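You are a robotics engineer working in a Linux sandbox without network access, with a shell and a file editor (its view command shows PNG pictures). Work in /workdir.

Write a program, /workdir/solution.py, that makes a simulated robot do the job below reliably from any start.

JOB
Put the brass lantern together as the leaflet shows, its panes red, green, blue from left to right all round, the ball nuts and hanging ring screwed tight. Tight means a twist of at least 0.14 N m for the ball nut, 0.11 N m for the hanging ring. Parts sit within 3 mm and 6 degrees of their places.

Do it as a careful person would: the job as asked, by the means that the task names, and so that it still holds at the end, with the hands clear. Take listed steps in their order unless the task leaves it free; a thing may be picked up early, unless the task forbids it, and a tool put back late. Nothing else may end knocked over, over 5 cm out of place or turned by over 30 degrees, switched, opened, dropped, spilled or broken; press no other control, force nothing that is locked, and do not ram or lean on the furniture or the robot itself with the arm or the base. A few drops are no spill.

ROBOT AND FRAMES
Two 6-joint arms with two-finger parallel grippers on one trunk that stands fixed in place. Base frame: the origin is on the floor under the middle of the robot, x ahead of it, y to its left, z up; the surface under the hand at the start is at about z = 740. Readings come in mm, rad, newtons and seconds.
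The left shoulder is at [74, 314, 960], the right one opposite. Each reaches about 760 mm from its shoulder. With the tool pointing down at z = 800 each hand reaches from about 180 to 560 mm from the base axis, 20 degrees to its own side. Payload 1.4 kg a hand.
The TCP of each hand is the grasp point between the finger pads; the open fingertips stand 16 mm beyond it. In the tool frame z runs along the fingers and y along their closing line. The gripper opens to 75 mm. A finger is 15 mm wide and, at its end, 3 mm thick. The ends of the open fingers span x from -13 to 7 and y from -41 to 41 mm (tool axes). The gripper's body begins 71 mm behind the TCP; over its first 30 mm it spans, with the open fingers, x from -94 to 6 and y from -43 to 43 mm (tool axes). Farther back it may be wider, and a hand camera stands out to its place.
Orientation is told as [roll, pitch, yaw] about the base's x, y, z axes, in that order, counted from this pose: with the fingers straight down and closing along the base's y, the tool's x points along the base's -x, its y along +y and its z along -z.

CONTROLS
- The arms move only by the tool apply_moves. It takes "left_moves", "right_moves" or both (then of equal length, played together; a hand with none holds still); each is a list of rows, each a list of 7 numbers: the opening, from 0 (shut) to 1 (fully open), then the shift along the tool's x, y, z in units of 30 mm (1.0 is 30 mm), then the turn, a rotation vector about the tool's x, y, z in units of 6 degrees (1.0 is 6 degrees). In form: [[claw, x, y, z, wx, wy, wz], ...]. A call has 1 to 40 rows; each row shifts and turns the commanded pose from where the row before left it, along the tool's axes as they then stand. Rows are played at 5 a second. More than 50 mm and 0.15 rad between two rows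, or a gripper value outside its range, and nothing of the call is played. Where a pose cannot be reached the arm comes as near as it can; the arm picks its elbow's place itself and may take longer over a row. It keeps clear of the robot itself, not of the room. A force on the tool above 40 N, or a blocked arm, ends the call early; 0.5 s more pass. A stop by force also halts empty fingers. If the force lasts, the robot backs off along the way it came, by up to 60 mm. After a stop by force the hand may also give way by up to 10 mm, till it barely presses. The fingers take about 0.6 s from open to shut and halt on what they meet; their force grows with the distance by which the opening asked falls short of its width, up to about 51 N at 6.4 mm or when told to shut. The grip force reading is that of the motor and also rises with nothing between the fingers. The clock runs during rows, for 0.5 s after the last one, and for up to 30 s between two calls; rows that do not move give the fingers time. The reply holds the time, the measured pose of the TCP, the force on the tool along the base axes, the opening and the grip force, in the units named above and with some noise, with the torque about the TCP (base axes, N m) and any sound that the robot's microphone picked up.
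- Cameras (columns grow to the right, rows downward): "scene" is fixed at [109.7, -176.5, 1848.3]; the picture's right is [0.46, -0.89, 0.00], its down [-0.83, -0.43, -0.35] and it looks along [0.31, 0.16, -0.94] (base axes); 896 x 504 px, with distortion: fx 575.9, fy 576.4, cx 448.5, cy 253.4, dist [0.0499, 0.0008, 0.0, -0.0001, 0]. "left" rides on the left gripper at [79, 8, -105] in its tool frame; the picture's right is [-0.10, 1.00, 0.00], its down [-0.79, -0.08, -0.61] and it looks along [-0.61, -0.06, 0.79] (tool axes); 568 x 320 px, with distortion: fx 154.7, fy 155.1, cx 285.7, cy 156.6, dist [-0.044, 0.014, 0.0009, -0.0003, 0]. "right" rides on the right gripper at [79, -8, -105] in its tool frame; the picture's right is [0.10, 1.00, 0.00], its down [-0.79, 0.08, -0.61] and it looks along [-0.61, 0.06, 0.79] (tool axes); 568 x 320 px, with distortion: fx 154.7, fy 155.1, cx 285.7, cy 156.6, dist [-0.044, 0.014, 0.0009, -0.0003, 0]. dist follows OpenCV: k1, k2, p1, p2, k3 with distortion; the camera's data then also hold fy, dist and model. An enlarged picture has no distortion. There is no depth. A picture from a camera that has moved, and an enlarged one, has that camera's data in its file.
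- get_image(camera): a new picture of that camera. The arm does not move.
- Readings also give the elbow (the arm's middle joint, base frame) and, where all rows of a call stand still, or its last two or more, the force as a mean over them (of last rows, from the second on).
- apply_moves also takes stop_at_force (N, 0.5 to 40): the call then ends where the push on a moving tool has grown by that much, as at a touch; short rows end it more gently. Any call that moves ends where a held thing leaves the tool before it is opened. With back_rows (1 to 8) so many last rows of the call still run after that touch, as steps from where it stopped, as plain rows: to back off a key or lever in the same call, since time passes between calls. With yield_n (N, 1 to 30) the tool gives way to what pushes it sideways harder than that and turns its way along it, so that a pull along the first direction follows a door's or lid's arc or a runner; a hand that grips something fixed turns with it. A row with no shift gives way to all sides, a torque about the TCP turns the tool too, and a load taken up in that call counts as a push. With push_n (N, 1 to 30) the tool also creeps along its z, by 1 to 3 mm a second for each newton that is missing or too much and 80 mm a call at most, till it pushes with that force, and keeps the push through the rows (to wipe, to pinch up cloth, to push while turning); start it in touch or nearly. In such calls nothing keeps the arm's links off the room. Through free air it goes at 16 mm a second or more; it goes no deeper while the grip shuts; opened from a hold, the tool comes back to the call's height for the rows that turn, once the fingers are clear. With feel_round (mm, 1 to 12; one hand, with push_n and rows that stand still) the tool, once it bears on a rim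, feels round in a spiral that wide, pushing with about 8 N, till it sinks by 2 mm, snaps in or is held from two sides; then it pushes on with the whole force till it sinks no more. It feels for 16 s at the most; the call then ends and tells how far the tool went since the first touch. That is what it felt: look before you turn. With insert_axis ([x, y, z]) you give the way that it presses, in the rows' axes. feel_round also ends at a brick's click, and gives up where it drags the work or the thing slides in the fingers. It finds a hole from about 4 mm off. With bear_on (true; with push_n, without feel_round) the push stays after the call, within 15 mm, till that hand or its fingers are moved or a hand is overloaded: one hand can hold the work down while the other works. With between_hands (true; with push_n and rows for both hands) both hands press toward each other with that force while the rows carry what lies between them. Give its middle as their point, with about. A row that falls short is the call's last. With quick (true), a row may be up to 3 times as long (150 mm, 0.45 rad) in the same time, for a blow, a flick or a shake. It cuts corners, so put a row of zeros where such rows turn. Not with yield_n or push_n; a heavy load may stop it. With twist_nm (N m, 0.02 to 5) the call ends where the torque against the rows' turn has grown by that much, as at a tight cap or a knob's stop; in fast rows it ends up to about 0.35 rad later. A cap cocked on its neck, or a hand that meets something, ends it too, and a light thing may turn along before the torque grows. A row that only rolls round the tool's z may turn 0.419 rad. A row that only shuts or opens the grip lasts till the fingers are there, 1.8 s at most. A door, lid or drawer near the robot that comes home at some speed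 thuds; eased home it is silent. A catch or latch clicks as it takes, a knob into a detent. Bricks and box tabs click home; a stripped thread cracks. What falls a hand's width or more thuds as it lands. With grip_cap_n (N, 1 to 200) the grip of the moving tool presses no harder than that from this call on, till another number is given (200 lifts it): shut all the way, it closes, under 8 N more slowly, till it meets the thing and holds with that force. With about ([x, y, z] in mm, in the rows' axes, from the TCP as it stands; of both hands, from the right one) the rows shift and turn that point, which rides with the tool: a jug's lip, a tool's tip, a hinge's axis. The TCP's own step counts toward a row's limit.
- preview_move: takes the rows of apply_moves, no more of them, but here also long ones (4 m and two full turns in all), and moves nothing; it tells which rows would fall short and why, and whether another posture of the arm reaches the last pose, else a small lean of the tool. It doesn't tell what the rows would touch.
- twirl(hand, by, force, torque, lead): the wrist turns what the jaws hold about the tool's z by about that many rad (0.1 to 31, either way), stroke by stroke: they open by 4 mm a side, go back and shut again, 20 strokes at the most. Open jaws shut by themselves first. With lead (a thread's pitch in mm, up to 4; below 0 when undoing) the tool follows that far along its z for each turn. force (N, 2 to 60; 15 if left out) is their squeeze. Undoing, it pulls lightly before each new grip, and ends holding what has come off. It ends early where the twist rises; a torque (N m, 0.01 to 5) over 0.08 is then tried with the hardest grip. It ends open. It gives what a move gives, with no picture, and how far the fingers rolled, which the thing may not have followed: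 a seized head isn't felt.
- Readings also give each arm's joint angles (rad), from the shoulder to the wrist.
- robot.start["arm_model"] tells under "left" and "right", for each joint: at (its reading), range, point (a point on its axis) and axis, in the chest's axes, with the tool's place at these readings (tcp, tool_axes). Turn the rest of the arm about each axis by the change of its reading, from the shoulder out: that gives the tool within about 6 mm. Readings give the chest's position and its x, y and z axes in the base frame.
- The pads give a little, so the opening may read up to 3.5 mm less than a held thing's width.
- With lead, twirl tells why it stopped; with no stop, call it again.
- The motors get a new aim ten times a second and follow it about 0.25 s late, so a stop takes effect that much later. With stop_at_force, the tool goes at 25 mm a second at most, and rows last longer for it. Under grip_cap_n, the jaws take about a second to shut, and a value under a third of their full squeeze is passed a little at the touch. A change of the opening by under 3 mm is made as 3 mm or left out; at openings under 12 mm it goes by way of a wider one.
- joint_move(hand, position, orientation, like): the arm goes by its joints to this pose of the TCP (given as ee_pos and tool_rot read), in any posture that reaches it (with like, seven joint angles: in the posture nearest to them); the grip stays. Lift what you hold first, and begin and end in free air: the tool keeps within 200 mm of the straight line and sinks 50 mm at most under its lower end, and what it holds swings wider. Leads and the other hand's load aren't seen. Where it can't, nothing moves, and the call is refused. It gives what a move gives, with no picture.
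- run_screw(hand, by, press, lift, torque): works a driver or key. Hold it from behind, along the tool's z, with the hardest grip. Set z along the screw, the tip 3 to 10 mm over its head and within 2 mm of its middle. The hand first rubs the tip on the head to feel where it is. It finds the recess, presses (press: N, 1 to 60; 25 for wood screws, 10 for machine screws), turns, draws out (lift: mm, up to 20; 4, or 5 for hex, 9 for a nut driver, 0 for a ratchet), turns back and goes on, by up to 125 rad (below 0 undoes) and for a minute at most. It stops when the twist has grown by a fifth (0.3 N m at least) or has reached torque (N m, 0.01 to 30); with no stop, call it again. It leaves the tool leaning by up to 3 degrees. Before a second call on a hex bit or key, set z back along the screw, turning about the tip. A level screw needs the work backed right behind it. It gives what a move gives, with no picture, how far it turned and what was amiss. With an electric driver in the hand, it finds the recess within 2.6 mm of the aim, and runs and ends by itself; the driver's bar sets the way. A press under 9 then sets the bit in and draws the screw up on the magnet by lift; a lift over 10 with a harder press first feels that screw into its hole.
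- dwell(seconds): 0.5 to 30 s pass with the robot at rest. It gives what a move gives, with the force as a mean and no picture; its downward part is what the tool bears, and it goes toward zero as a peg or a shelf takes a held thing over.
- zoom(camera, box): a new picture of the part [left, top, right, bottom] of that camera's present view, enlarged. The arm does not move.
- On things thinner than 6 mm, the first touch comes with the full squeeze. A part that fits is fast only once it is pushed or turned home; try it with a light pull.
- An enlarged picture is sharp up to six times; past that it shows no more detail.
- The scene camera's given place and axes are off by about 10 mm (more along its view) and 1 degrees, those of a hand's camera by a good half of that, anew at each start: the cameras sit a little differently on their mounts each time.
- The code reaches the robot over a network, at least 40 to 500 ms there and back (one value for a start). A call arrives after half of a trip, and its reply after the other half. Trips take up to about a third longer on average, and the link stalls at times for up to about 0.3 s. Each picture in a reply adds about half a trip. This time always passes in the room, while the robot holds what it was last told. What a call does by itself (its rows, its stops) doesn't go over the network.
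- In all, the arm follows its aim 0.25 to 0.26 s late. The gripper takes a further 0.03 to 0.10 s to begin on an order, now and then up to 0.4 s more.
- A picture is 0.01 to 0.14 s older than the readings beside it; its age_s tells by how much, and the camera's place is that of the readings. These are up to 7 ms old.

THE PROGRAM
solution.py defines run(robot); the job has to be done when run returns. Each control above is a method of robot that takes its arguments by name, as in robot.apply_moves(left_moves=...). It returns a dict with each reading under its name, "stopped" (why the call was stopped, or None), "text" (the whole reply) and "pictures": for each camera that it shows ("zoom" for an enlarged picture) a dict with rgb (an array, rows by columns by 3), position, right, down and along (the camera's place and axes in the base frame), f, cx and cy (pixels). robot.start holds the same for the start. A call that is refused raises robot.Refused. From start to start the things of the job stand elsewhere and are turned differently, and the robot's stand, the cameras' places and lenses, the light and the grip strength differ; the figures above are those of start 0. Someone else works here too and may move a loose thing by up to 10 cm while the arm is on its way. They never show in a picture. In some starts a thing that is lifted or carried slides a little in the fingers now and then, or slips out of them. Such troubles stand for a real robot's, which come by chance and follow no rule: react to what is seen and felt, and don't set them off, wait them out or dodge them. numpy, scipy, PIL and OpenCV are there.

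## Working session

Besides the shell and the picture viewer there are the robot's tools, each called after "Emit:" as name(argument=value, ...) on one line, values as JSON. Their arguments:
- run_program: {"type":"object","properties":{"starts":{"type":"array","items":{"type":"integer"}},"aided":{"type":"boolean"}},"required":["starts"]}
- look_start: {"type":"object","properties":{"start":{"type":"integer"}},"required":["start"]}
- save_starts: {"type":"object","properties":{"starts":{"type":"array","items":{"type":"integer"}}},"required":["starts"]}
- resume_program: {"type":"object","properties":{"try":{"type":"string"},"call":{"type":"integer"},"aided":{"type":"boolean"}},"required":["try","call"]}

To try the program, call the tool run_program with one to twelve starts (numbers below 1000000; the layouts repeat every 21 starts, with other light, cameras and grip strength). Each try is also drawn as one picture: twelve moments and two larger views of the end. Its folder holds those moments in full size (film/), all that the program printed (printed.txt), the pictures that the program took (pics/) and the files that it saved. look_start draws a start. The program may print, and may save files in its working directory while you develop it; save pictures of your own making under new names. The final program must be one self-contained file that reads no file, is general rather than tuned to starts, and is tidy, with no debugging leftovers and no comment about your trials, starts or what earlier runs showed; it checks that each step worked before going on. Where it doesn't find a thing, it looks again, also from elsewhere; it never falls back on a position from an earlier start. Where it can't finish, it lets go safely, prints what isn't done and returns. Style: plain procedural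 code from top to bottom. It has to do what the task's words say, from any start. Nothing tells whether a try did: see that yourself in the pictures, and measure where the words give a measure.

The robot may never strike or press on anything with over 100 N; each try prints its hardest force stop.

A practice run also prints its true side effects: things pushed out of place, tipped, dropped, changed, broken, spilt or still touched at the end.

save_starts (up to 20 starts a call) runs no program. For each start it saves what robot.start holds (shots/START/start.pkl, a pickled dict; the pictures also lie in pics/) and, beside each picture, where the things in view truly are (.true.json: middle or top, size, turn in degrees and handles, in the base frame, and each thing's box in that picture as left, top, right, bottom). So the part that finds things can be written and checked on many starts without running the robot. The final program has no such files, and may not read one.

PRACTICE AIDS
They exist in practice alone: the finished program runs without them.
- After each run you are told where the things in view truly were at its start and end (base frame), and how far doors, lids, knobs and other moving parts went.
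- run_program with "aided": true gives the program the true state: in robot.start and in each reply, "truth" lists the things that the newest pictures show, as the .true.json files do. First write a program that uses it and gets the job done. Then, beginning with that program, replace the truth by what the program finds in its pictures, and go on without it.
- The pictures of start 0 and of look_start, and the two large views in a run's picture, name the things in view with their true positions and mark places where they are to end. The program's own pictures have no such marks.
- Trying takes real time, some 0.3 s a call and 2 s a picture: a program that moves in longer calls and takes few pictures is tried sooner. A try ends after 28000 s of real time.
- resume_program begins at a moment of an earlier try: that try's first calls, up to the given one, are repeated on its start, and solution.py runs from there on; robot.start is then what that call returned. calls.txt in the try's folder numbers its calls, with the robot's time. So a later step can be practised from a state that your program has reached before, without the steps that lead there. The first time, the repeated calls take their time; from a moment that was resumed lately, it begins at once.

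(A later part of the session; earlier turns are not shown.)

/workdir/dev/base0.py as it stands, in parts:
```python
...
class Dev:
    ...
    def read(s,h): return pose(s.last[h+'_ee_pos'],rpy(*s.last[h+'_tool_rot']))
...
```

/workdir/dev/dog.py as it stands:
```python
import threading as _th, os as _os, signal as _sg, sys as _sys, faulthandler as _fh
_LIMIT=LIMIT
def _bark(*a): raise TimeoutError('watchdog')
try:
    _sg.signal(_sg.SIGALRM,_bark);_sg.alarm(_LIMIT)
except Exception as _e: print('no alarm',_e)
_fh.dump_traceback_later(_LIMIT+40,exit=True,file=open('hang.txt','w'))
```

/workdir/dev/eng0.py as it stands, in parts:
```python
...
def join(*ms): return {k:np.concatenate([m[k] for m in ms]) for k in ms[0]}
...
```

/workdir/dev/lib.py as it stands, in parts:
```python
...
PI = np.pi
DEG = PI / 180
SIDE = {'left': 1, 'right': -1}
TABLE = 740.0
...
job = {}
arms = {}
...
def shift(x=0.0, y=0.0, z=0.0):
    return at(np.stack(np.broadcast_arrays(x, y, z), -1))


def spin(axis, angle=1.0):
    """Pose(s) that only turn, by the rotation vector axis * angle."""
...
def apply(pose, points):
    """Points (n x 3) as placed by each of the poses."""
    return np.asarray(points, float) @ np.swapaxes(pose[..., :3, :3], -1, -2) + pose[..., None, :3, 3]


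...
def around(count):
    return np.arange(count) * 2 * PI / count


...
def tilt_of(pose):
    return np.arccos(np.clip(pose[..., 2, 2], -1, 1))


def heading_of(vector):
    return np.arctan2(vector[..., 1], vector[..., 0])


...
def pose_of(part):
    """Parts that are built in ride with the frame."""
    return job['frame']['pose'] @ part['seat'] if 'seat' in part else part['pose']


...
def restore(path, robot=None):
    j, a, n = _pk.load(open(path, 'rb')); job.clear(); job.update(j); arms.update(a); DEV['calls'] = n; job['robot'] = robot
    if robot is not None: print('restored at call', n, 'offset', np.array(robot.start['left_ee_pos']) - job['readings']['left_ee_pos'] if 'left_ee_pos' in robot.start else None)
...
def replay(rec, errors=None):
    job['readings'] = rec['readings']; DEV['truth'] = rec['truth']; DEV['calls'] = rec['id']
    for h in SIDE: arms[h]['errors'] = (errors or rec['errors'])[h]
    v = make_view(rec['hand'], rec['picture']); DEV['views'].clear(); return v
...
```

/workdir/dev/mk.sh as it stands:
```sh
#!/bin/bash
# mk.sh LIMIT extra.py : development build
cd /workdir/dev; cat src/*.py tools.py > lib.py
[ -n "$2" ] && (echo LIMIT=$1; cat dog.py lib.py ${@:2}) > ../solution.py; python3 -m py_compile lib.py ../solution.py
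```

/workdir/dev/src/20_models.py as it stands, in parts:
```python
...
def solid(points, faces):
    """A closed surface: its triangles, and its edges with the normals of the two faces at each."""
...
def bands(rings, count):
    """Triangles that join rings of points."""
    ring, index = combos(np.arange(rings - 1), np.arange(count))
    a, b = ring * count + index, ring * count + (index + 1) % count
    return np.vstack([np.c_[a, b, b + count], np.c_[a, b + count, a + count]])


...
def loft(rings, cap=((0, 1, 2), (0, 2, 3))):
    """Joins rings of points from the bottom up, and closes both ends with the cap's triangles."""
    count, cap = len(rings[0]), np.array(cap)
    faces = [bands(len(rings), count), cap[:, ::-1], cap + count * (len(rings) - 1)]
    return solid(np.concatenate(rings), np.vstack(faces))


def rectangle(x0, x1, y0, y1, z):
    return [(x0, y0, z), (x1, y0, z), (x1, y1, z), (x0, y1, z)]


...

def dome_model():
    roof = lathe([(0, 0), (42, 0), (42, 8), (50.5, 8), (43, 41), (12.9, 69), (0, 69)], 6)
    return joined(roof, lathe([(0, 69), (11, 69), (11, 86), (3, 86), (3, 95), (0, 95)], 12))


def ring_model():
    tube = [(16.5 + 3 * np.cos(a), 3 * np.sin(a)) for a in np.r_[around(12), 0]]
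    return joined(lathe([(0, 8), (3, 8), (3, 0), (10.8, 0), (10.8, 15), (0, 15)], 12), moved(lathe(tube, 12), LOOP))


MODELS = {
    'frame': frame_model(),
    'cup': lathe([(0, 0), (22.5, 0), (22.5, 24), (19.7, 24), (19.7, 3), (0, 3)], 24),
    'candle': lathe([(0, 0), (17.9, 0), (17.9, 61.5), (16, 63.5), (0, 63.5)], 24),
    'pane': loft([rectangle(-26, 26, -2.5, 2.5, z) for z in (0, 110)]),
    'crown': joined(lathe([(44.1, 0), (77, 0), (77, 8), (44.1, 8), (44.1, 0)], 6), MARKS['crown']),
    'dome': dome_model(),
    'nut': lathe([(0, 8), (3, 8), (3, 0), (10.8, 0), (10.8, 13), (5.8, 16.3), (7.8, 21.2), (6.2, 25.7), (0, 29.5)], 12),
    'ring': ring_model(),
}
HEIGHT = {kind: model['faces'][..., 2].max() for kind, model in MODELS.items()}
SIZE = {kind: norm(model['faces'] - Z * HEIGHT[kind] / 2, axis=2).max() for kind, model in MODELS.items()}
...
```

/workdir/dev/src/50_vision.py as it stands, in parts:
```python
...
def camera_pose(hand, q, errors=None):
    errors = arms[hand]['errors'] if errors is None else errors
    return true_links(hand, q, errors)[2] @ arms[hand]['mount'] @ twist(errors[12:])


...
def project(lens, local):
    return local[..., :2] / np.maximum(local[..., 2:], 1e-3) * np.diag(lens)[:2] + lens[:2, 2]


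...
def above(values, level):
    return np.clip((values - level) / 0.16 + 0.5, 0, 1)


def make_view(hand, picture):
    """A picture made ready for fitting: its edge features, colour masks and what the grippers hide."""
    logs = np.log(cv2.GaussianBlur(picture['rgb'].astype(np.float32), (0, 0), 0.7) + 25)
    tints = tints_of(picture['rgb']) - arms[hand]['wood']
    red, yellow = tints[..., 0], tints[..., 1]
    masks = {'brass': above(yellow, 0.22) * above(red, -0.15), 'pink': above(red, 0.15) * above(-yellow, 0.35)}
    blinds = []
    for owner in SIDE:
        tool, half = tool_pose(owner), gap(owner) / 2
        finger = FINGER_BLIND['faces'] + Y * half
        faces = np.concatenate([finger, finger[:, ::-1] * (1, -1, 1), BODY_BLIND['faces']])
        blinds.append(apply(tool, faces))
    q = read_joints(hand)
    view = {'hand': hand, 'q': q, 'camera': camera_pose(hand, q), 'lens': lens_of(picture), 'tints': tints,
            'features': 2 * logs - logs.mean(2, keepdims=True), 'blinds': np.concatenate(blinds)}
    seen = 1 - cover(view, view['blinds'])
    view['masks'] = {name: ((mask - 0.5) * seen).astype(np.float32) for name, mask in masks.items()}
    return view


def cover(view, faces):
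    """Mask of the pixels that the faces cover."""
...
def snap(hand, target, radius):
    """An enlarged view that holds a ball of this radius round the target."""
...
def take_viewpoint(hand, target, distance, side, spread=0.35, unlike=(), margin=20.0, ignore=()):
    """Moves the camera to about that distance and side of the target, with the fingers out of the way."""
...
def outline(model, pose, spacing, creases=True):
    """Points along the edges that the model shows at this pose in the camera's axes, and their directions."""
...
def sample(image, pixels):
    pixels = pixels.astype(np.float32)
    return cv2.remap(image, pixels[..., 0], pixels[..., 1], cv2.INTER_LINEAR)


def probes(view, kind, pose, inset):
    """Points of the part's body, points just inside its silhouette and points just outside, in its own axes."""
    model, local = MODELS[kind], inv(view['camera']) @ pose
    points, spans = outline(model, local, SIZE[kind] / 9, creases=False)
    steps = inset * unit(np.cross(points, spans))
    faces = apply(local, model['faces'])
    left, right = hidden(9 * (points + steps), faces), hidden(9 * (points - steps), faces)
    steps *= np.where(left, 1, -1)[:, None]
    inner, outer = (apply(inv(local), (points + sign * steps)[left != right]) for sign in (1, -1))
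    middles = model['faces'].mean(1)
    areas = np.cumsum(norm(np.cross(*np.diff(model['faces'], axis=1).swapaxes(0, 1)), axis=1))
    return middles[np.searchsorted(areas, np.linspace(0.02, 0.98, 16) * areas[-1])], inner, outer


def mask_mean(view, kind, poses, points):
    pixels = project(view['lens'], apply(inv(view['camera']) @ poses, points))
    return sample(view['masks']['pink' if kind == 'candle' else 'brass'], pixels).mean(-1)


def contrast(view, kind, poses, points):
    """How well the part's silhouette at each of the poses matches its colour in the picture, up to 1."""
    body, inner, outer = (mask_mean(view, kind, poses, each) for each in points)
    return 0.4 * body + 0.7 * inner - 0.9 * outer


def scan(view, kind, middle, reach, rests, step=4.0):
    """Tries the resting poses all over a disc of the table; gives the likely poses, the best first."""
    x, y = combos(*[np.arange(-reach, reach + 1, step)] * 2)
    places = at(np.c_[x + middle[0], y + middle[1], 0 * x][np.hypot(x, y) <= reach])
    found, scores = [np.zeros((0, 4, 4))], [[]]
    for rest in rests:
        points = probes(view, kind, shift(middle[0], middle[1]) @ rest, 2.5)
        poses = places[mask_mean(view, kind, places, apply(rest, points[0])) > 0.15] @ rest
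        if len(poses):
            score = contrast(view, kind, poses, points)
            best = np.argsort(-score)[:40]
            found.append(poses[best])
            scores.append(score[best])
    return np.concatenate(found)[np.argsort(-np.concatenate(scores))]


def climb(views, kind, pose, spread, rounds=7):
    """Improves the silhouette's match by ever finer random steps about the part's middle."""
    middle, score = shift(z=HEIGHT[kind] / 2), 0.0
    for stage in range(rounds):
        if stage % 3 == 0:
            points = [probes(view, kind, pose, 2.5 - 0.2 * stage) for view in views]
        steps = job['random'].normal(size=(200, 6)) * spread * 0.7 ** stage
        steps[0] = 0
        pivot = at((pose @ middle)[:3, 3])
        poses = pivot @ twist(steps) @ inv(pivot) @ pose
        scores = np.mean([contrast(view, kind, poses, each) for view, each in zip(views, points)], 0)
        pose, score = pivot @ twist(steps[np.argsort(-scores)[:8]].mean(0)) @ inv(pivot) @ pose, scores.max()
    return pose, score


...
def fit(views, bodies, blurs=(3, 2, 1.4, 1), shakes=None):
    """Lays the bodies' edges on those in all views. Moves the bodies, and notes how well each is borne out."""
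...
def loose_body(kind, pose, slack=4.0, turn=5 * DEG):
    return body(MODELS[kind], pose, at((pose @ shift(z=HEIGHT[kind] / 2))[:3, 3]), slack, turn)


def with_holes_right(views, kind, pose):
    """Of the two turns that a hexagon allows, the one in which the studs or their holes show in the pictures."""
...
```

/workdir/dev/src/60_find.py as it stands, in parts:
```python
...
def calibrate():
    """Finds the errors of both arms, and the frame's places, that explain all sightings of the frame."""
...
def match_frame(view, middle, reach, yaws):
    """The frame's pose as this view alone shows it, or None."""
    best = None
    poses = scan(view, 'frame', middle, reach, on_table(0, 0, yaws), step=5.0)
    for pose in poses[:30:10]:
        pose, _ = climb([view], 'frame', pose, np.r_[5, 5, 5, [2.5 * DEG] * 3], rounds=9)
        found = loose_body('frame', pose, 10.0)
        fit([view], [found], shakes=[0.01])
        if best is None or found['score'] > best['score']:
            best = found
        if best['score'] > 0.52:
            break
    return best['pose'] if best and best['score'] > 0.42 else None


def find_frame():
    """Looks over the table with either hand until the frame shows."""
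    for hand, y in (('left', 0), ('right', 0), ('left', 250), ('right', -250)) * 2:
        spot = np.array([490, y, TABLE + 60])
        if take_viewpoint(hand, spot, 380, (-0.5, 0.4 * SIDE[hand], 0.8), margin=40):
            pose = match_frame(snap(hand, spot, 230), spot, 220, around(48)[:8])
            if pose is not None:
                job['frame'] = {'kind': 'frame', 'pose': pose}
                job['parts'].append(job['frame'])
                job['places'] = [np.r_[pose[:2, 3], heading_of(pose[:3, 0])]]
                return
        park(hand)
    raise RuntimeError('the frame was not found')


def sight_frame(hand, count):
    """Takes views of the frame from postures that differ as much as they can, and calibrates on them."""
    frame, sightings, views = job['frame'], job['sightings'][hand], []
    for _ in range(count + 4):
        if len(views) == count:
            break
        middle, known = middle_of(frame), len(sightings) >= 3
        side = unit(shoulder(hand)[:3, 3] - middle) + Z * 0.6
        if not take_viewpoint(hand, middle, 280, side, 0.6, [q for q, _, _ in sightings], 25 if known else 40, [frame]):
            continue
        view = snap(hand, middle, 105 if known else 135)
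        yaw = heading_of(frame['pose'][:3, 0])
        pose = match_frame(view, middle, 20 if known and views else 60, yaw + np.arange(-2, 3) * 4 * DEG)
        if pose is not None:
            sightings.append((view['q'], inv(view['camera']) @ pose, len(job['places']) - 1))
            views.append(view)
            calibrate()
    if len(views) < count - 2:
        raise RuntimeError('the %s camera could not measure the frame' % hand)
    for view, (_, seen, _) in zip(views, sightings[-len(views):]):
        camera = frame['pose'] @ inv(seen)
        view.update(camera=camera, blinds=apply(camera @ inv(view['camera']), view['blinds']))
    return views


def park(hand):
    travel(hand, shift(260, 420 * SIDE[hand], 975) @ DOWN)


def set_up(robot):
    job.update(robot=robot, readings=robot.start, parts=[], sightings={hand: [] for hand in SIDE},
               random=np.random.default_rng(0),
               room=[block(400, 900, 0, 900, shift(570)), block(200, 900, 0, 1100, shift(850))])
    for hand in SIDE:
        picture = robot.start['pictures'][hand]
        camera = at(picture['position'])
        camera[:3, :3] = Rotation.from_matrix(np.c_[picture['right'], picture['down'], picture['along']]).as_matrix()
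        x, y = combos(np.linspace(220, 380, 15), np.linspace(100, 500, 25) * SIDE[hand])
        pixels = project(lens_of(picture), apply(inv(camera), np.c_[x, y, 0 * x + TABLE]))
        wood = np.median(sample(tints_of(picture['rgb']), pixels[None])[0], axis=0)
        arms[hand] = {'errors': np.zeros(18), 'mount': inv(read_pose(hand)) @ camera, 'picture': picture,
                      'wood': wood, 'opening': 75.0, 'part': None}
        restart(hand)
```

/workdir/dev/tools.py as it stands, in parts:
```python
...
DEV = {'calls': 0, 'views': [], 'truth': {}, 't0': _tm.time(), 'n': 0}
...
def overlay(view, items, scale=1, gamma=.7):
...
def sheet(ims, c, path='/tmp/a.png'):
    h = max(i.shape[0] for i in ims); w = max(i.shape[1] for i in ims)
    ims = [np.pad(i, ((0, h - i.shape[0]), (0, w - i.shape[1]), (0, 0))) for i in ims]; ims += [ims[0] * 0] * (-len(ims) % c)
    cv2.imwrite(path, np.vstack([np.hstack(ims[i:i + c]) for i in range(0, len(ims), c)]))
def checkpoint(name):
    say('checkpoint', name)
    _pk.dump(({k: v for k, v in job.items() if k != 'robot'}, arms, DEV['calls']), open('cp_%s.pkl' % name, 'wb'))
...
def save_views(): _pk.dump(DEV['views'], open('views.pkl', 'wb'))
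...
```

View /tmp/a.png

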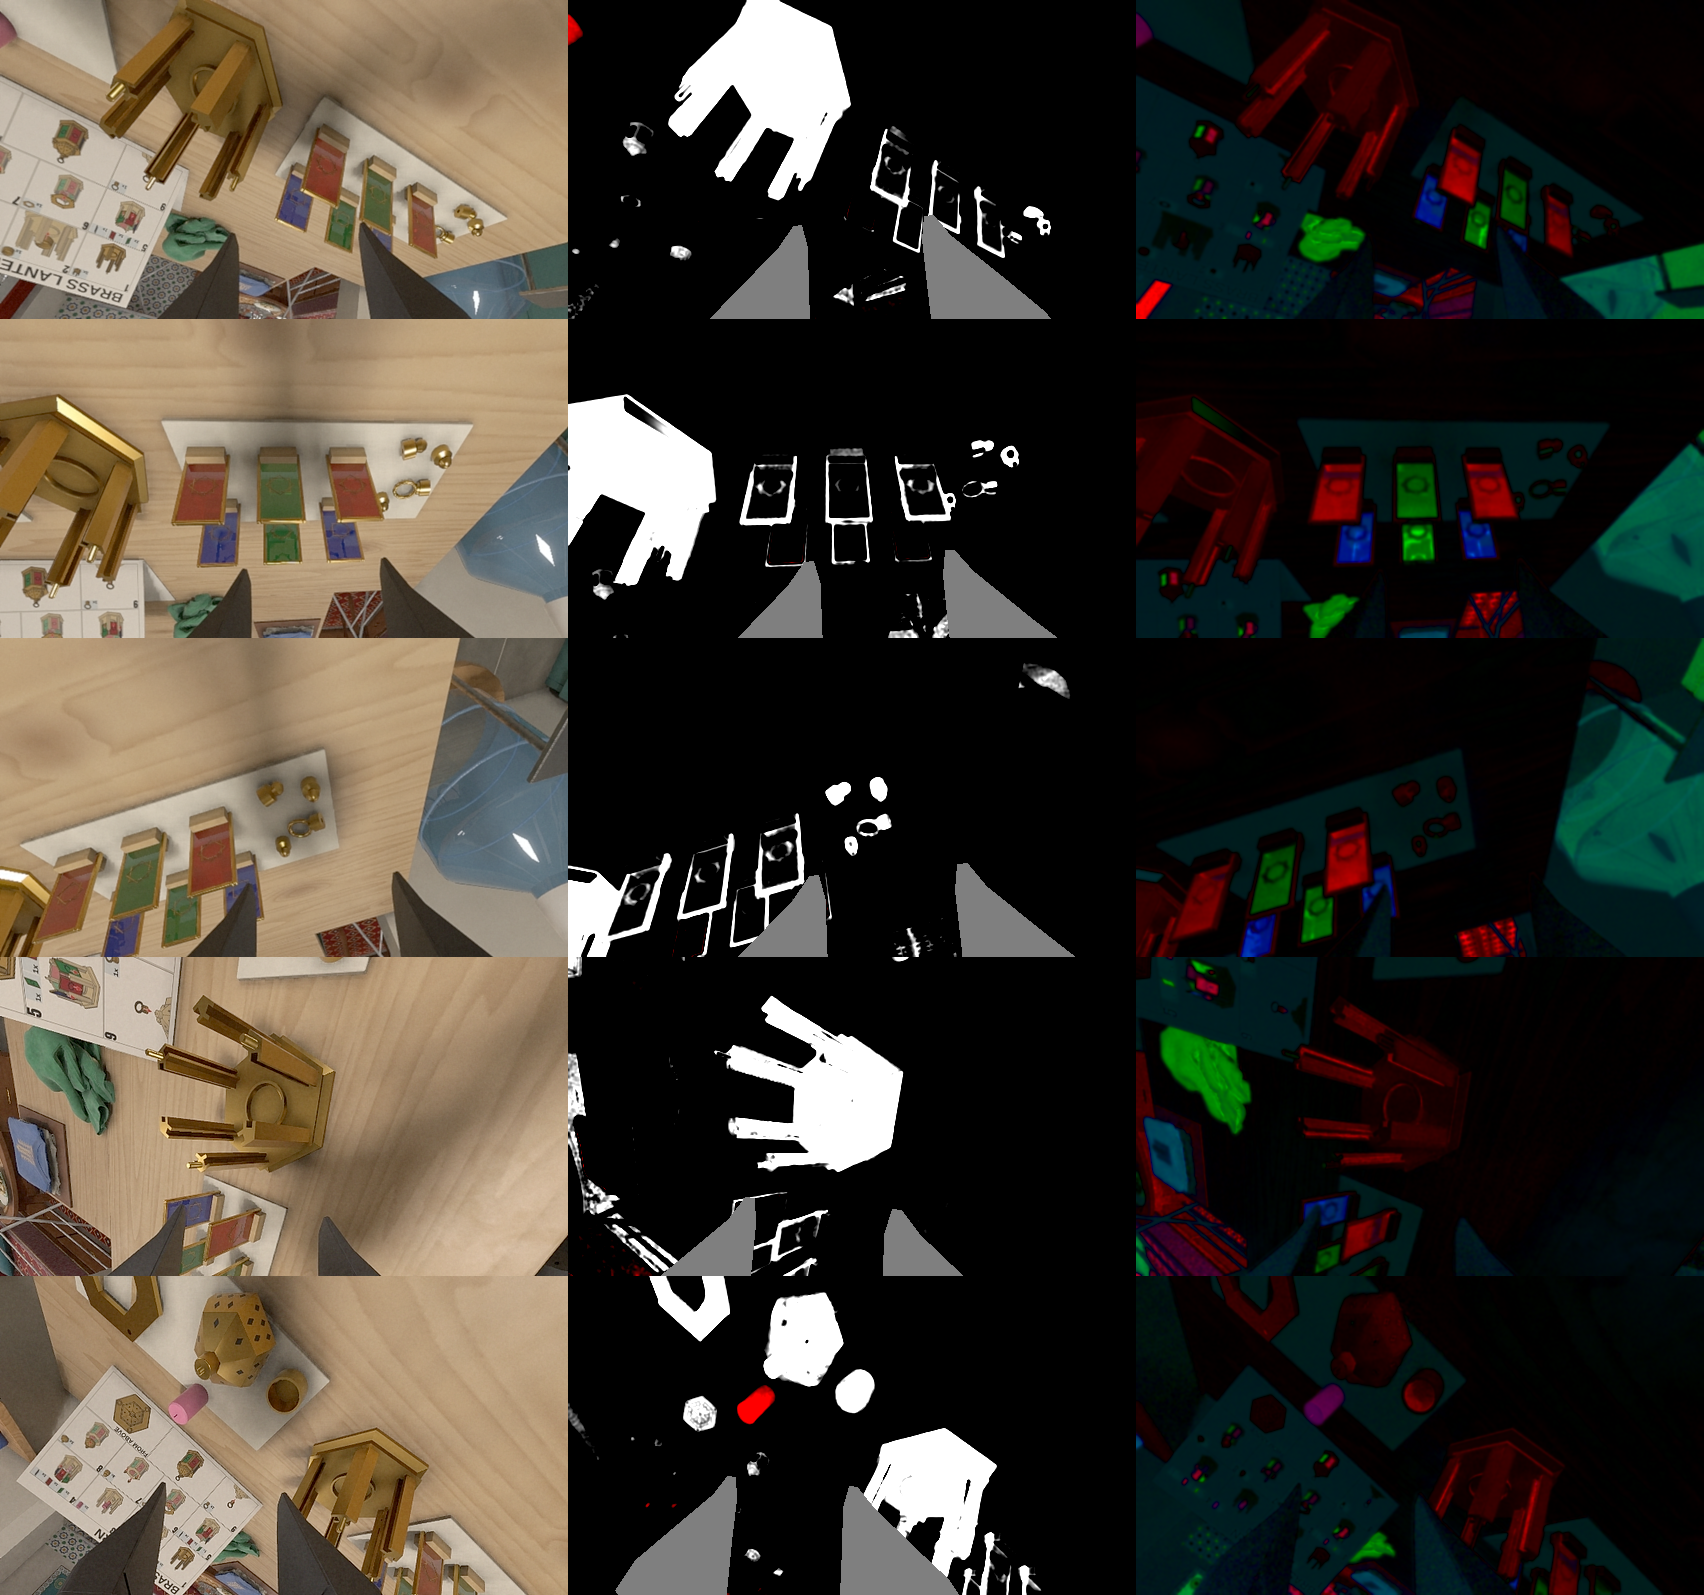

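```bash
cd /workdir/dev/src
python3 - <<'EOF'
s=open('50_vision.py').read()
s=s.replace("""    masks = {'brass': above(yellow, 0.22) * above(red, -0.15), 'pink': above(red, 0.15) * above(-yellow, 0.35)}
""","""    masks = {'brass': above(yellow, 0.2) * above(red, -0.15), 'pink': above(red, 0.15) * above(-yellow, 0.35),
             'red': above(red, 0.2) * above(-yellow, -0.12) * above(yellow, -0.42),
             'green': above(-red, 0.33) * above(yellow, -0.25), 'blue': above(-yellow, 0.5) * above(-red, 0.05)}
""")
s=s.replace("""def probes(view, kind, pose, inset):""","""def probes(view, part, pose, inset):""")
s=s.replace("""    model, local = MODELS[kind], inv(view['camera']) @ pose
    points, spans = outline(model, local, SIZE[kind] / 9, creases=False)
""","""    model, local = GLASS if part['kind'] == 'pane' else MODELS[part['kind']], inv(view['camera']) @ pose
    points, spans = outline(model, local, SIZE[part['kind']] / 9, creases=False)
""")
s=s.replace("""def mask_mean(view, kind, poses, points):""","def mask_mean(view, part, poses, points):").replace("view['masks']['pink' if kind == 'candle' else 'brass']","view['masks'][part['colour']]")
s=s.replace("def contrast(view, kind,","def contrast(view, part,").replace("mask_mean(view, kind,","mask_mean(view, part,").replace("def scan(view, kind,","def scan(view, part,").replace("probes(view, kind,","probes(view, part,").replace("contrast(view, kind,","contrast(view, part,").replace("def climb(views, kind,","def climb(views, part,").replace("shift(z=HEIGHT[kind] / 2), 0.0","shift(z=HEIGHT[part['kind']] / 2), 0.0")
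s=s.replace("""    return sample(view['masks'][part['colour']], pixels).mean(-1)""","""    return sample(view['masks'][part['colour']], pixels).mean(-1) if len(points) else np.zeros(len(poses))""")
s=s.replace("""    areas = np.cumsum(norm(np.cross(*np.diff(model['faces'], axis=1).swapaxes(0, 1)), axis=1))
    return middles[np.searchsorted(areas, np.linspace(0.02, 0.98, 16) * areas[-1])], inner, outer""","""    areas = np.cumsum(norm(np.cross(*np.diff(model['faces'], axis=1).swapaxes(0, 1)), axis=1))
    return middles[np.searchsorted(areas, np.linspace(0.02, 0.98, 16) * areas[-1])], inner, outer""")
open('50_vision.py','w').write(s)
s=open('20_models.py').read()
s=s.replace("""    'pane': loft([rectangle(-26, 26, -2.5, 2.5, z) for z in (0, 110)]),""","""    'pane': pane_model(),""")
s=s.replace("""def dome_model():""","""def pane_model():
    rims = [(26, 0, 2.5), (22.3, 3.7, 2.5), (22.3, 3.7, 1.5), (0, 55, 1.5)]
    rims = [(w, edge, -y) for w, edge, y in rims[::-1]] + rims
    rings = [[(-w, y, edge), (-w, y, 110 - edge), (w, y, 110 - edge), (w, y, edge)] for w, edge, y in rims]
    return solid(np.concatenate(rings), bands(len(rings), 4))


def dome_model():""")
s=s.replace("""HEIGHT = {""","""GLASS = loft([rectangle(-22.3, 22.3, -1, 1, z) for z in (22, 50, 78, 106.3)])
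HEIGHT = {""")
s=s.replace("(10.8, 0), (10.8, 13), (5.8, 16.3), (7.8, 21.2), (6.2, 25.7), (0, 29.5)], 12)","(10.6, 0), (10.6, 13), (5.7, 16.3), (7.7, 21.2), (6.1, 25.7), (0, 29.5)], 20)")
s=s.replace("(10.8, 0), (10.8, 15), (0, 15)], 12)","(10.6, 0), (10.6, 15), (0, 15)], 20)")
open('20_models.py','w').write(s)
s=open('60_find.py').read()
s=s.replace("scan(view, 'frame',","scan(view, job['frame'],").replace("climb([view], 'frame',","climb([view], job['frame'],")
s=s.replace("""                job['frame'] = {'kind': 'frame', 'pose': pose}
""","""                job['frame']['pose'] = pose
""").replace("""               random=np""","""               frame={'kind': 'frame', 'colour': 'brass'}, random=np""")
a=s.index("    for view, (_, seen, _) in zip(views");b=s.index("def park")
s=s[:a]+"""    for view, (_, seen, _) in zip(views, sightings[-len(views):]):
        set_camera(view, frame['pose'] @ inv(seen))
    if not job['studs known']:
        turned = with_holes_right(views, 'frame', frame['pose'])
        job['places'][-1][2], job['studs known'] = heading_of(turned[:3, 0]), True
        frame['pose'] = turned
    del sightings[-len(views):]
    for view in views:
        set_camera(view, camera_pose(hand, view['q']))
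        found = loose_body('frame', frame['pose'])
        fit([view], [found], shakes=[0.01])
        sightings.append((view['q'], inv(view['camera']) @ found['pose'], len(job['places']) - 1))
    calibrate()


def set_camera(view, camera):
    view.update(camera=camera, blinds=apply(camera @ inv(view['camera']), view['blinds']))


"""+s[b:]
s=s.replace("""    for hand in SIDE:
        picture = robot""","""    job['studs known'] = False
    for hand in SIDE:
        picture = robot""")
s+='''# ---------------------------------------------------------------- finding the loose parts

PARTS = ([('crown', 'brass'), ('dome', 'brass'), ('cup', 'brass'), ('candle', 'pink')]
         + [('pane', colour) for colour in ('red', 'green', 'blue')] * 2 + [('ring', 'brass')] + [('nut', 'brass')] * 3)
# The ways a part may rest: its tilt in degrees, its roll about its own axis, the headings to try, its lowest point.
RESTS = {
    'crown': [(0, 0, around(36)[:6], 14)],
    'dome': [(0, 0, around(24)[:4], 5)],
    'cup': [(0, 0, [0], 5)],
    'candle': [(0, 0, [0], 4), (90, 0, around(16), 4)],
    'pane': [(0, 0, around(24)[:12], 8)],
    'ring': [(0, 0, around(12)[:6], 4), (97, 90, around(16), 4), (76, 0, around(16), 4),
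             (82, 45, around(16), 4), (82, -45, around(16), 4)],
    'nut': [(0, 0, [0], 4), (100, 0, around(16), 4)],
}


def grounded(kind, poses, level):
    """The poses, with the part's middle over the origin and its lowest point at that level."""
    corners = apply(poses, MODELS[kind]['faces'].reshape(-1, 3))
    middles = apply(poses, [Z * HEIGHT[kind] / 2])[..., 0, :]
    return shift(-middles[..., 0], -middles[..., 1], level - corners[..., 2].min(-1)) @ poses


def rests_of(kind):
    return np.concatenate([grounded(kind, spin(Z, headings) @ spin(Y, tilt * DEG) @ spin(Z, roll * DEG), TABLE + level)
                           for tilt, roll, headings, level in RESTS[kind]])


def mask_out(views, part):
    """Takes the pixels of a known part out of the search for others."""
    for view in views:
        seen = 1 - cv2.dilate(cover(view, apply(pose_of(part), MODELS[part['kind']]['faces'])), np.ones((3, 3)))
        for mask in view['masks'].values():
            mask *= seen


def in_sight(view, part, pose):
    """The share of the part that lies in the picture and is not masked out."""
    points = MODELS[part['kind']]['faces'].mean(1)
    pixels = project(view['lens'], apply(inv(view['camera']) @ pose, points))
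    return (sample(view['masks'][part['colour']], pixels[None]) != 0).mean()


def match(views, part, spots, reach, tries=4):
    """The pose near the spots that shows the part best in the views, and its contrast."""
    kind, rests, best, tried = part['kind'], rests_of(part['kind']), (None, 0.0), []
    guesses = [pose for view, spot in zip(views, spots) for pose in distinct(scan(view, part, spot, reach, rests), kind, tries)]
    rated = []
    for pose in guesses:
        showing = [view for view in views if in_sight(view, part, pose) > 0.4]
        scores = [contrast(view, part, pose[None], probes(view, part, pose, 2.5))[0] for view in showing]
        rated.append((sum(scores) / (len(scores) + 0.3), pose, showing))
    for _, pose, showing in sorted(rated, key=lambda entry: -entry[0])[:2 * tries]:
        if showing:
            pose, score = climb(showing, part, pose, np.r_[3, 3, 3, np.array(WOBBLE.get(kind, (6, 6, 6))) * DEG])
            score *= len(showing) / (len(showing) + 0.3) * (len(views[:2]) + 0.3) / len(views[:2])
            if score > best[1]:
                best = pose, score
    return best


WOBBLE = {'pane': (1, 1, 5), 'crown': (2, 2, 4), 'nut': (12, 12, 12), 'ring': (12, 12, 12)}


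def distinct(poses, kind, count):
    """The first poses that are not merely small shifts of earlier ones."""
    kept = []
    ends = apply(poses, [(0, 0, 0), (0, 0, HEIGHT[kind])])
    for _ in range(count):
        if len(poses):
            kept.append(poses[0])
            far = norm(ends - ends[0], axis=2).max(1) > 14
            poses, ends = poses[far], ends[far]
    return kept


def survey(spots, side, parts):
    """Looks at the spots from that side and searches the pictures for the parts. Gives those not found."""
    views, seen = [], []
    for spot in spots:
        hand = 'left' if spot[1] > -30 else 'right'
        if arms[hand]['part'] is None and take_viewpoint(hand, spot, 350, side, 0.2):
            views.append(snap(hand, spot, 125))
            seen.append(spot)
    job['parts'] = [known for known in job['parts'] if not any(known is part for part in parts)]
    for known in job['parts']:
        mask_out(views, known)
    missing = []
    for part in parts:
        pose, score = match(views, part, seen, 190)
        if score > 0.5:
            part['pose'] = pose
            job['parts'].append(part)
            mask_out(views, part)
        else:
            missing.append(part)
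    return missing


def find_parts():
    missing = [{'kind': kind, 'colour': colour} for kind, colour in PARTS]
    for x, side in ((490, (-0.5, 0, 0.85)), (420, (-0.15, 0, 1)), (560, (-0.7, 0, 0.7))):
        if missing:
            missing = survey([np.array([x, y, TABLE + 30]) for y in range(-520, 561, 135)], side, missing)
    if missing:
        raise RuntimeError('not found: ' + ', '.join(part['kind'] for part in missing))


'''
open('60_find.py','w').write(s)
EOF
cd ..; cat >> tools.py <<'EOF'
NAMES = {'frame': 'lantern frame', 'pane': 'lantern pane', 'cup': 'candle cup', 'candle': 'lantern candle', 'crown': 'crown plate', 'dome': 'lantern dome', 'nut': 'ball nut', 'ring': 'hanging ring'}
def versus(truth, parts=None):
    f = [t for t in truth if t['name'] == NAMES['frame']][0]; F = job['frame']['pose']
    dy = (np.radians(f['yaw']) - heading_of(F[:3, 0]) + PI / 3) % (2 * PI / 3) - PI / 3
    W = shift(*f['centre'][:2]) @ spin(Z, dy) @ shift(-F[0, 3], -F[1, 3]); out = ['frame yaw %.1f' % (dy / DEG)]
    for p in parts or job['parts'][1:]:
        c = apply(W @ pose_of(p), MODELS[p['kind']]['faces'].reshape(-1, 3)); c = (c.min(0) + c.max(0)) / 2
        ts = [t for t in truth if t['name'] == NAMES[p['kind']]]
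        if not ts: out.append(p['kind'] + ' ?'); continue
        t = min(ts, key=lambda t: norm(t['centre'] - c))
        out.append('%s%s %s t%.0f/%s' % (p['kind'], p['colour'][0] if p['kind'] == 'pane' else '', (c - t['centre']).round().astype(int).tolist(), tilt_of(pose_of(p)) / DEG, t.get('tilt', '')))
    return '; '.join(out)
EOF
cat > e5.py <<'EOF'
_m = match
def match(views, part, *a, **k):
    r = _m(views, part, *a, **k); DEV['vs'] = views; DEV.setdefault('sc', []).append('%s %.2f' % (part['kind'], r[1])); return r
def run(robot):
    try:
        set_up(robot); find_frame()
        for hand in SIDE:
            sight_frame(hand, 7); park(hand)
        checkpoint('cal')
        find_parts()
        checkpoint('survey')
    finally:
        save_views(); print(DEV.get('sc')); 
        T = {(t['name'], tuple(t['centre'])): t for v in DEV['views'] for t in v['truth']}; print(versus(list(T.values())))
        sheet([overlay(v, [(MODELS[p['kind']], p['pose']) for p in job['parts']]) for v in DEV['vs']], 3, 'survey.jpg')
EOF
./mk.sh 600 e5.py; python3 -c "
import json;print(json.load(open('../shots/0/pics/000_scene.true.json')))" | cut -c1-1500
```

```text
{'time_s': 0.0, 'things': [{'name': 'lantern frame', 'centre': [530.0, 30.0, 818.0], 'size': [160.0, 139.0, 157.0], 'yaw': -90.0, 'tilt': 0, 'foot_top_z': [740.0, 897.0], 'box': [410, 168, 478, 271]}, {'name': 'lantern pane', 'centre': [455.0, 360.0, 803.0], 'size': [52.0, 5.0, 110.0], 'yaw': -90.0, 'tilt': 0, 'foot_top_z': [748.0, 858.0], 'box': [261, 164, 298, 202]}, {'name': 'lantern pane', 'centre': [455.0, 275.0, 803.0], 'size': [52.0, 5.0, 110.0], 'yaw': -90.0, 'tilt': 0, 'foot_top_z': [748.0, 858.0], 'box': [299, 182, 333, 219]}, {'name': 'lantern pane', 'centre': [535.0, 360.0, 803.0], 'size': [52.0, 5.0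, 110.0], 'yaw': -90.0, 'tilt': 0, 'foot_top_z': [748.0, 858.0], 'box': [283, 133, 318, 172]}, {'name': 'lantern pane', 'centre': [455.0, 190.0, 803.0], 'size': [52.0, 5.0, 110.0], 'yaw': -90.0, 'tilt': 0, 'foot_top_z': [748.0, 858.0], 'box': [337, 200, 369, 236]}, {'name': 'lantern pane', 'centre': [535.0, 275.0, 803.0], 'size': [52.0, 5.0, 110.0], 'yaw': -90.0, 'tilt': 0, 'foot_top_z': [748.0, 858.0], 'box': [321, 150, 353, 188]}, {'name': 'lantern pane', 'centre': [535.0, 190.0, 803.0], 'size': [52.0, 5.0, 110.0], 'yaw': -90.0, 'tilt': 0, 'foot_top_z': [748.0, 858.0], 'box': [359, 167, 388, 205]}, {'name': 'candle cup', 'centre': [476.0, -120.0, 760.0], 'size': [46.0, 44.0, 24.0], 'yaw': -22.0, 'tilt': 0, 'foot_top_z': [748.0, 772.0], 'box': [487, 272, 511, 297]}, {'name': 'lantern candle', 'centre': [538.0, -120.0, 780.0], 'size': [36.0, 36.0, 64.0], 'yaw': -90.0, 
```

Emit:
run_program(starts=[2,0], aided=true)

```text
start 2: the program crashed; ended at 181 s after 86 calls; force stops 0; side effects: none; picture: runs/009_start2/film.png
truly, at the start (base frame, mm): lantern frame middle [530.0, -70.0, 818.0], turned -90.0 degrees; lantern pane middle [455.0, 260.0, 803.0], turned -90.0 degrees; lantern pane middle [455.0, 175.0, 803.0], turned -90.0 degrees; lantern pane middle [535.0, 260.0, 803.0], turned -90.0 degrees; lantern pane middle [455.0, 90.0, 803.0], turned -90.0 degrees; lantern pane middle [535.0, 175.0, 803.0], turned -90.0 degrees; lantern pane middle [535.0, 90.0, 803.0], turned -90.0 degrees; candle cup middle [454.0, -217.0, 760.0], turned -89.0 degrees; lantern candle middle [540.0, -215.0, 780.0], turned -89.0 degrees; crown plate middle [502.0, -484.0, 760.0], turned -89.0 degrees; lantern dome middle [499.0, -323.0, 795.0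], turned -59.0 degrees; ball nut middle [468.0, 341.0, 759.0], turned -87.0 degrees; ball nut middle [423.0, 367.0, 759.0], turned -90.0 degrees; ball nut middle [602.0, 335.0, 751.0], turned 26.0 degrees; hanging ring middle [569.0, 378.0, 755.0], turned 145.0 degrees; lantern parts board middle [500.0, -376.0, 748.0], turned -89.0 degrees
truly, at the end (base frame, mm): lantern frame middle [530.0, -70.0, 818.0], turned -90.0 degrees; lantern pane middle [455.0, 260.0, 803.0], turned -90.0 degrees; lantern pane middle [455.0, 175.0, 803.0], turned -90.0 degrees; lantern pane middle [535.0, 260.0, 803.0], turned -90.0 degrees; lantern pane middle [455.0, 90.0, 803.0], turned -90.0 degrees; lantern pane middle [535.0, 175.0, 803.0], turned -90.0 degrees; lantern pane middle [535.0, 90.0, 803.0], turned -90.0 degrees; candle cup middle [454.0, -217.0, 760.0], turned -89.0 degrees; lantern candle middle [540.0, -215.0, 780.0], turned -89.0 degrees; crown plate middle [502.0, -484.0, 760.0], turned -89.0 degrees; lantern dome middle [499.0, -323.0, 795.0], turned -59.0 degrees; ball nut middle [468.0, 341.0, 759.0], turned -87.0 degrees; ball nut middle [423.0, 367.0, 759.0], turned -90.0 degrees; ball nut middle [602.0, 335.0, 751.0], turned 26.0 degrees; hanging ring middle [569.0, 378.0, 755.0], turned 145.0 degrees; water pump middle [670.0, 720.0, 1012.0], slid to -0.0 (shut 0.0, open 24.0)
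truly, parts that move: water pump slides from 0 (shut) to 24 (open) mm: -0 at the start, -0 to -0 on the way, -0 at the end
[32 82s r80 c8] checkpoint cal
['crown 0.77', 'dome 0.58', 'cup 0.69', 'candle 0.51', 'pane 0.32', 'pane 0.65', 'pane 0.55', 'pane 0.26', 'pane 0.00', 'pane 0.56', 'ring 0.60', 'nut 0.80', 'nut 0.76', 'nut 0.76', 'pane 0.00', 'pane 0.00', 'pane 0.00', 'pane 0.36', 'pane 0.37', 'pane 0.34']
frame yaw -0.7; crown [3, 0, -1] t1/0; dome [3, 2, -4] t1/0; cup [1, 3, -1] t7/0; candle [3, 1, 0] t9/0; paneg [0, 0, -3] t1/0; paneb [1, -1, -5] t1/0; paneb [-1, 3, -2] t2/0; ring [1, 2, 2] t101/104; nut [2, 3, -2] t91/88; nut [-1, 2, -2] t78/84; nut [0, 5, -3] t94/88
Traceback (most recent call last):
  File "solution.py", line 1095, in run
    find_parts()
    ~~~~~~~~~~^^
  File "solution.py", line 1023, in find_parts
    raise RuntimeError('not found: ' + ', '.join(part['kind'] for part in missing))
RuntimeError: not found: pane, pane, pane

start 0: the program crashed; ended at 162 s after 86 calls; force stops 0; side effects: none; picture: runs/009_start0/film.png
truly, at the start (base frame, mm): lantern frame middle [530.0, 30.0, 818.0], turned -90.0 degrees; lantern pane middle [455.0, 360.0, 803.0], turned -90.0 degrees; lantern pane middle [455.0, 275.0, 803.0], turned -90.0 degrees; lantern pane middle [535.0, 360.0, 803.0], turned -90.0 degrees; lantern pane middle [455.0, 190.0, 803.0], turned -90.0 degrees; lantern pane middle [535.0, 275.0, 803.0], turned -90.0 degrees; lantern pane middle [535.0, 190.0, 803.0], turned -90.0 degrees; candle cup middle [476.0, -120.0, 760.0], turned -22.0 degrees; lantern candle middle [538.0, -120.0, 780.0], turned -90.0 degrees; crown plate middle [495.0, -388.0, 760.0], turned -90.0 degrees; lantern dome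 middle [495.0, -227.0, 795.0], turned -60.0 degrees; ball nut middle [450.0, 430.0, 762.0], turned -90.0 degrees; ball nut middle [364.0, 485.0, 750.0], turned -14.0 degrees; ball nut middle [538.0, 467.0, 759.0], turned 164.0 degrees; hanging ring middle [545.0, 516.0, 751.0], turned 66.0 degrees; lantern parts board middle [495.0, -280.0, 748.0], turned -90.0 degrees
truly, at the end (base frame, mm): lantern frame middle [530.0, 30.0, 818.0], turned -90.0 degrees; lantern pane middle [455.0, 360.0, 803.0], turned -90.0 degrees; lantern pane middle [455.0, 275.0, 803.0], turned -90.0 degrees; lantern pane middle [535.0, 360.0, 803.0], turned -90.0 degrees; lantern pane middle [455.0, 190.0, 803.0], turned -90.0 degrees; lantern pane middle [535.0, 275.0, 803.0], turned -90.0 degrees; lantern pane middle [535.0, 190.0, 803.0], turned -90.0 degrees; candle cup middle [476.0, -120.0, 760.0], turned -22.0 degrees; lantern candle middle [538.0, -120.0, 780.0], turned -90.0 degrees; crown plate middle [495.0, -388.0, 760.0], turned -90.0 degrees; lantern dome middle [495.0, -227.0, 795.0], turned -60.0 degrees; ball nut middle [450.0, 430.0, 762.0], turned -90.0 degrees; ball nut middle [364.0, 485.0, 750.0], turned -14.0 degrees; ball nut middle [538.0, 467.0, 759.0], turned 164.0 degrees; hanging ring middle [545.0, 516.0, 751.0], turned 66.0 degrees; lantern parts board middle [495.0, -280.0, 748.0], turned -90.0 degrees
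[32 78s r78 c7] checkpoint cal
['crown 0.86', 'dome 0.58', 'cup 0.62', 'candle 0.39', 'pane 0.24', 'pane 0.64', 'pane 0.65', 'pane 0.24', 'pane 0.00', 'pane 0.62', 'ring 0.52', 'nut 0.97', 'nut 0.62', 'nut 0.56', 'candle 0.52', 'pane 0.00', 'pane 0.00', 'pane 0.00', 'pane 0.48', 'pane 0.47', 'pane 0.41']
frame yaw -0.4; crown [1, -1, -4] t1/0; dome [2, -2, -4] t1/0; cup [1, -2, -1] t10/0; paneg [0, 1, -6] t0/0; paneb [0, -1, -6] t0/0; paneb [-1, -1, -5] t0/0; ring [1, 2, -5] t94/90; nut [-4, -3, 3] t112/110; nut [1, 2, -4] t7/0; nut [-1, 0, -4] t100/88; candle [4, -4, -2] t8/0
Traceback (most recent call last):
  File "solution.py", line 1095, in run
    find_parts()
    ~~~~~~~~~~^^
  File "solution.py", line 1023, in find_parts
    raise RuntimeError('not found: ' + ', '.join(part['kind'] for part in missing))
RuntimeError: not found: pane, pane, pane
```

```bash
cd /workdir/dev; wc -l src/*; cat > t10.py <<'EOF'
from lib import *
import sys,pickle
ims=[]
d=sys.argv[1]
restore(d+'/cp_cal.pkl');E={h:arms[h]['errors'] for h in SIDE};V=pickle.load(open(d+'/views.pkl','rb'))
V=[r for r in V if r['id']>DEV['calls']][:9]
vs=[replay(r,E) for r in V];spots=[np.array([490, y, TABLE + 30]) for y in range(-520, 561, 135)]
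for k,c in PARTS[:5]:
    part=dict(kind=k,colour=c);pose,s=match(vs,part,spots,190);part['pose']=pose;job['parts'].append(part)
    print(k,s,[(round(in_sight(v,part,pose),2),round(contrast(v,part,pose[None],probes(v,part,pose,2.5))[0],2)) for v in vs if in_sight(v,part,pose)>0])
for v in vs[:7]:
    m=v['masks'];col=dict(brass=(0,200,200),pink=(255,0,255),red=(0,0,255),green=(0,255,0),blue=(255,0,0))
    ims+=[overlay(v,[(MODELS[p['kind']], p['pose']) for p in job['parts']]),np.clip(sum((m[k][...,None]+.5)*np.array(c) for k,c in col.items()),0,255).astype(np.uint8)]
sheet([cv2.resize(i,None,fx=.8,fy=.8,interpolation=cv2.INTER_AREA) for i in ims],4)
EOF
rm -f /tmp/a.png; python3 t10.py ../runs/009_start0
```

```text
   92 src/10_geometry.py
  140 src/20_models.py
  152 src/30_arm.py
  132 src/40_plan.py
  266 src/50_vision.py
  235 src/60_find.py
 1017 total
crown 0.8619907 [(np.float64(1.0), np.float32(0.97)), (np.float64(1.0), np.float32(0.97)), (np.float64(0.38), np.float32(0.38)), (np.float64(0.37), np.float32(0.14))]
dome 0.5913373 [(np.float64(0.09), np.float32(0.26)), (np.float64(1.0), np.float32(0.56)), (np.float64(1.0), np.float32(0.83)), (np.float64(1.0), np.float32(0.76)), (np.float64(0.04), np.float32(0.07))]
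cup 0.61633015 [(np.float64(0.76), np.float32(0.41)), (np.float64(1.0), np.float32(0.8)), (np.float64(1.0), np.float32(0.9)), (np.float64(0.86), np.float32(0.75))]
candle 0.38345143 [(np.float64(0.44), np.float32(0.24)), (np.float64(1.0), np.float32(0.61)), (np.float64(1.0), np.float32(0.5)), (np.float64(1.0), np.float32(0.49)), (np.float64(0.04), np.float32(0.02))]
pane 0.23558505 [(np.float64(0.35), np.float32(-0.02)), (np.float64(0.52), np.float32(0.02)), (np.float64(1.0), np.float32(0.4)), (np.float64(1.0), np.float32(0.45)), (np.float64(0.21), np.float32(0.07))]
```

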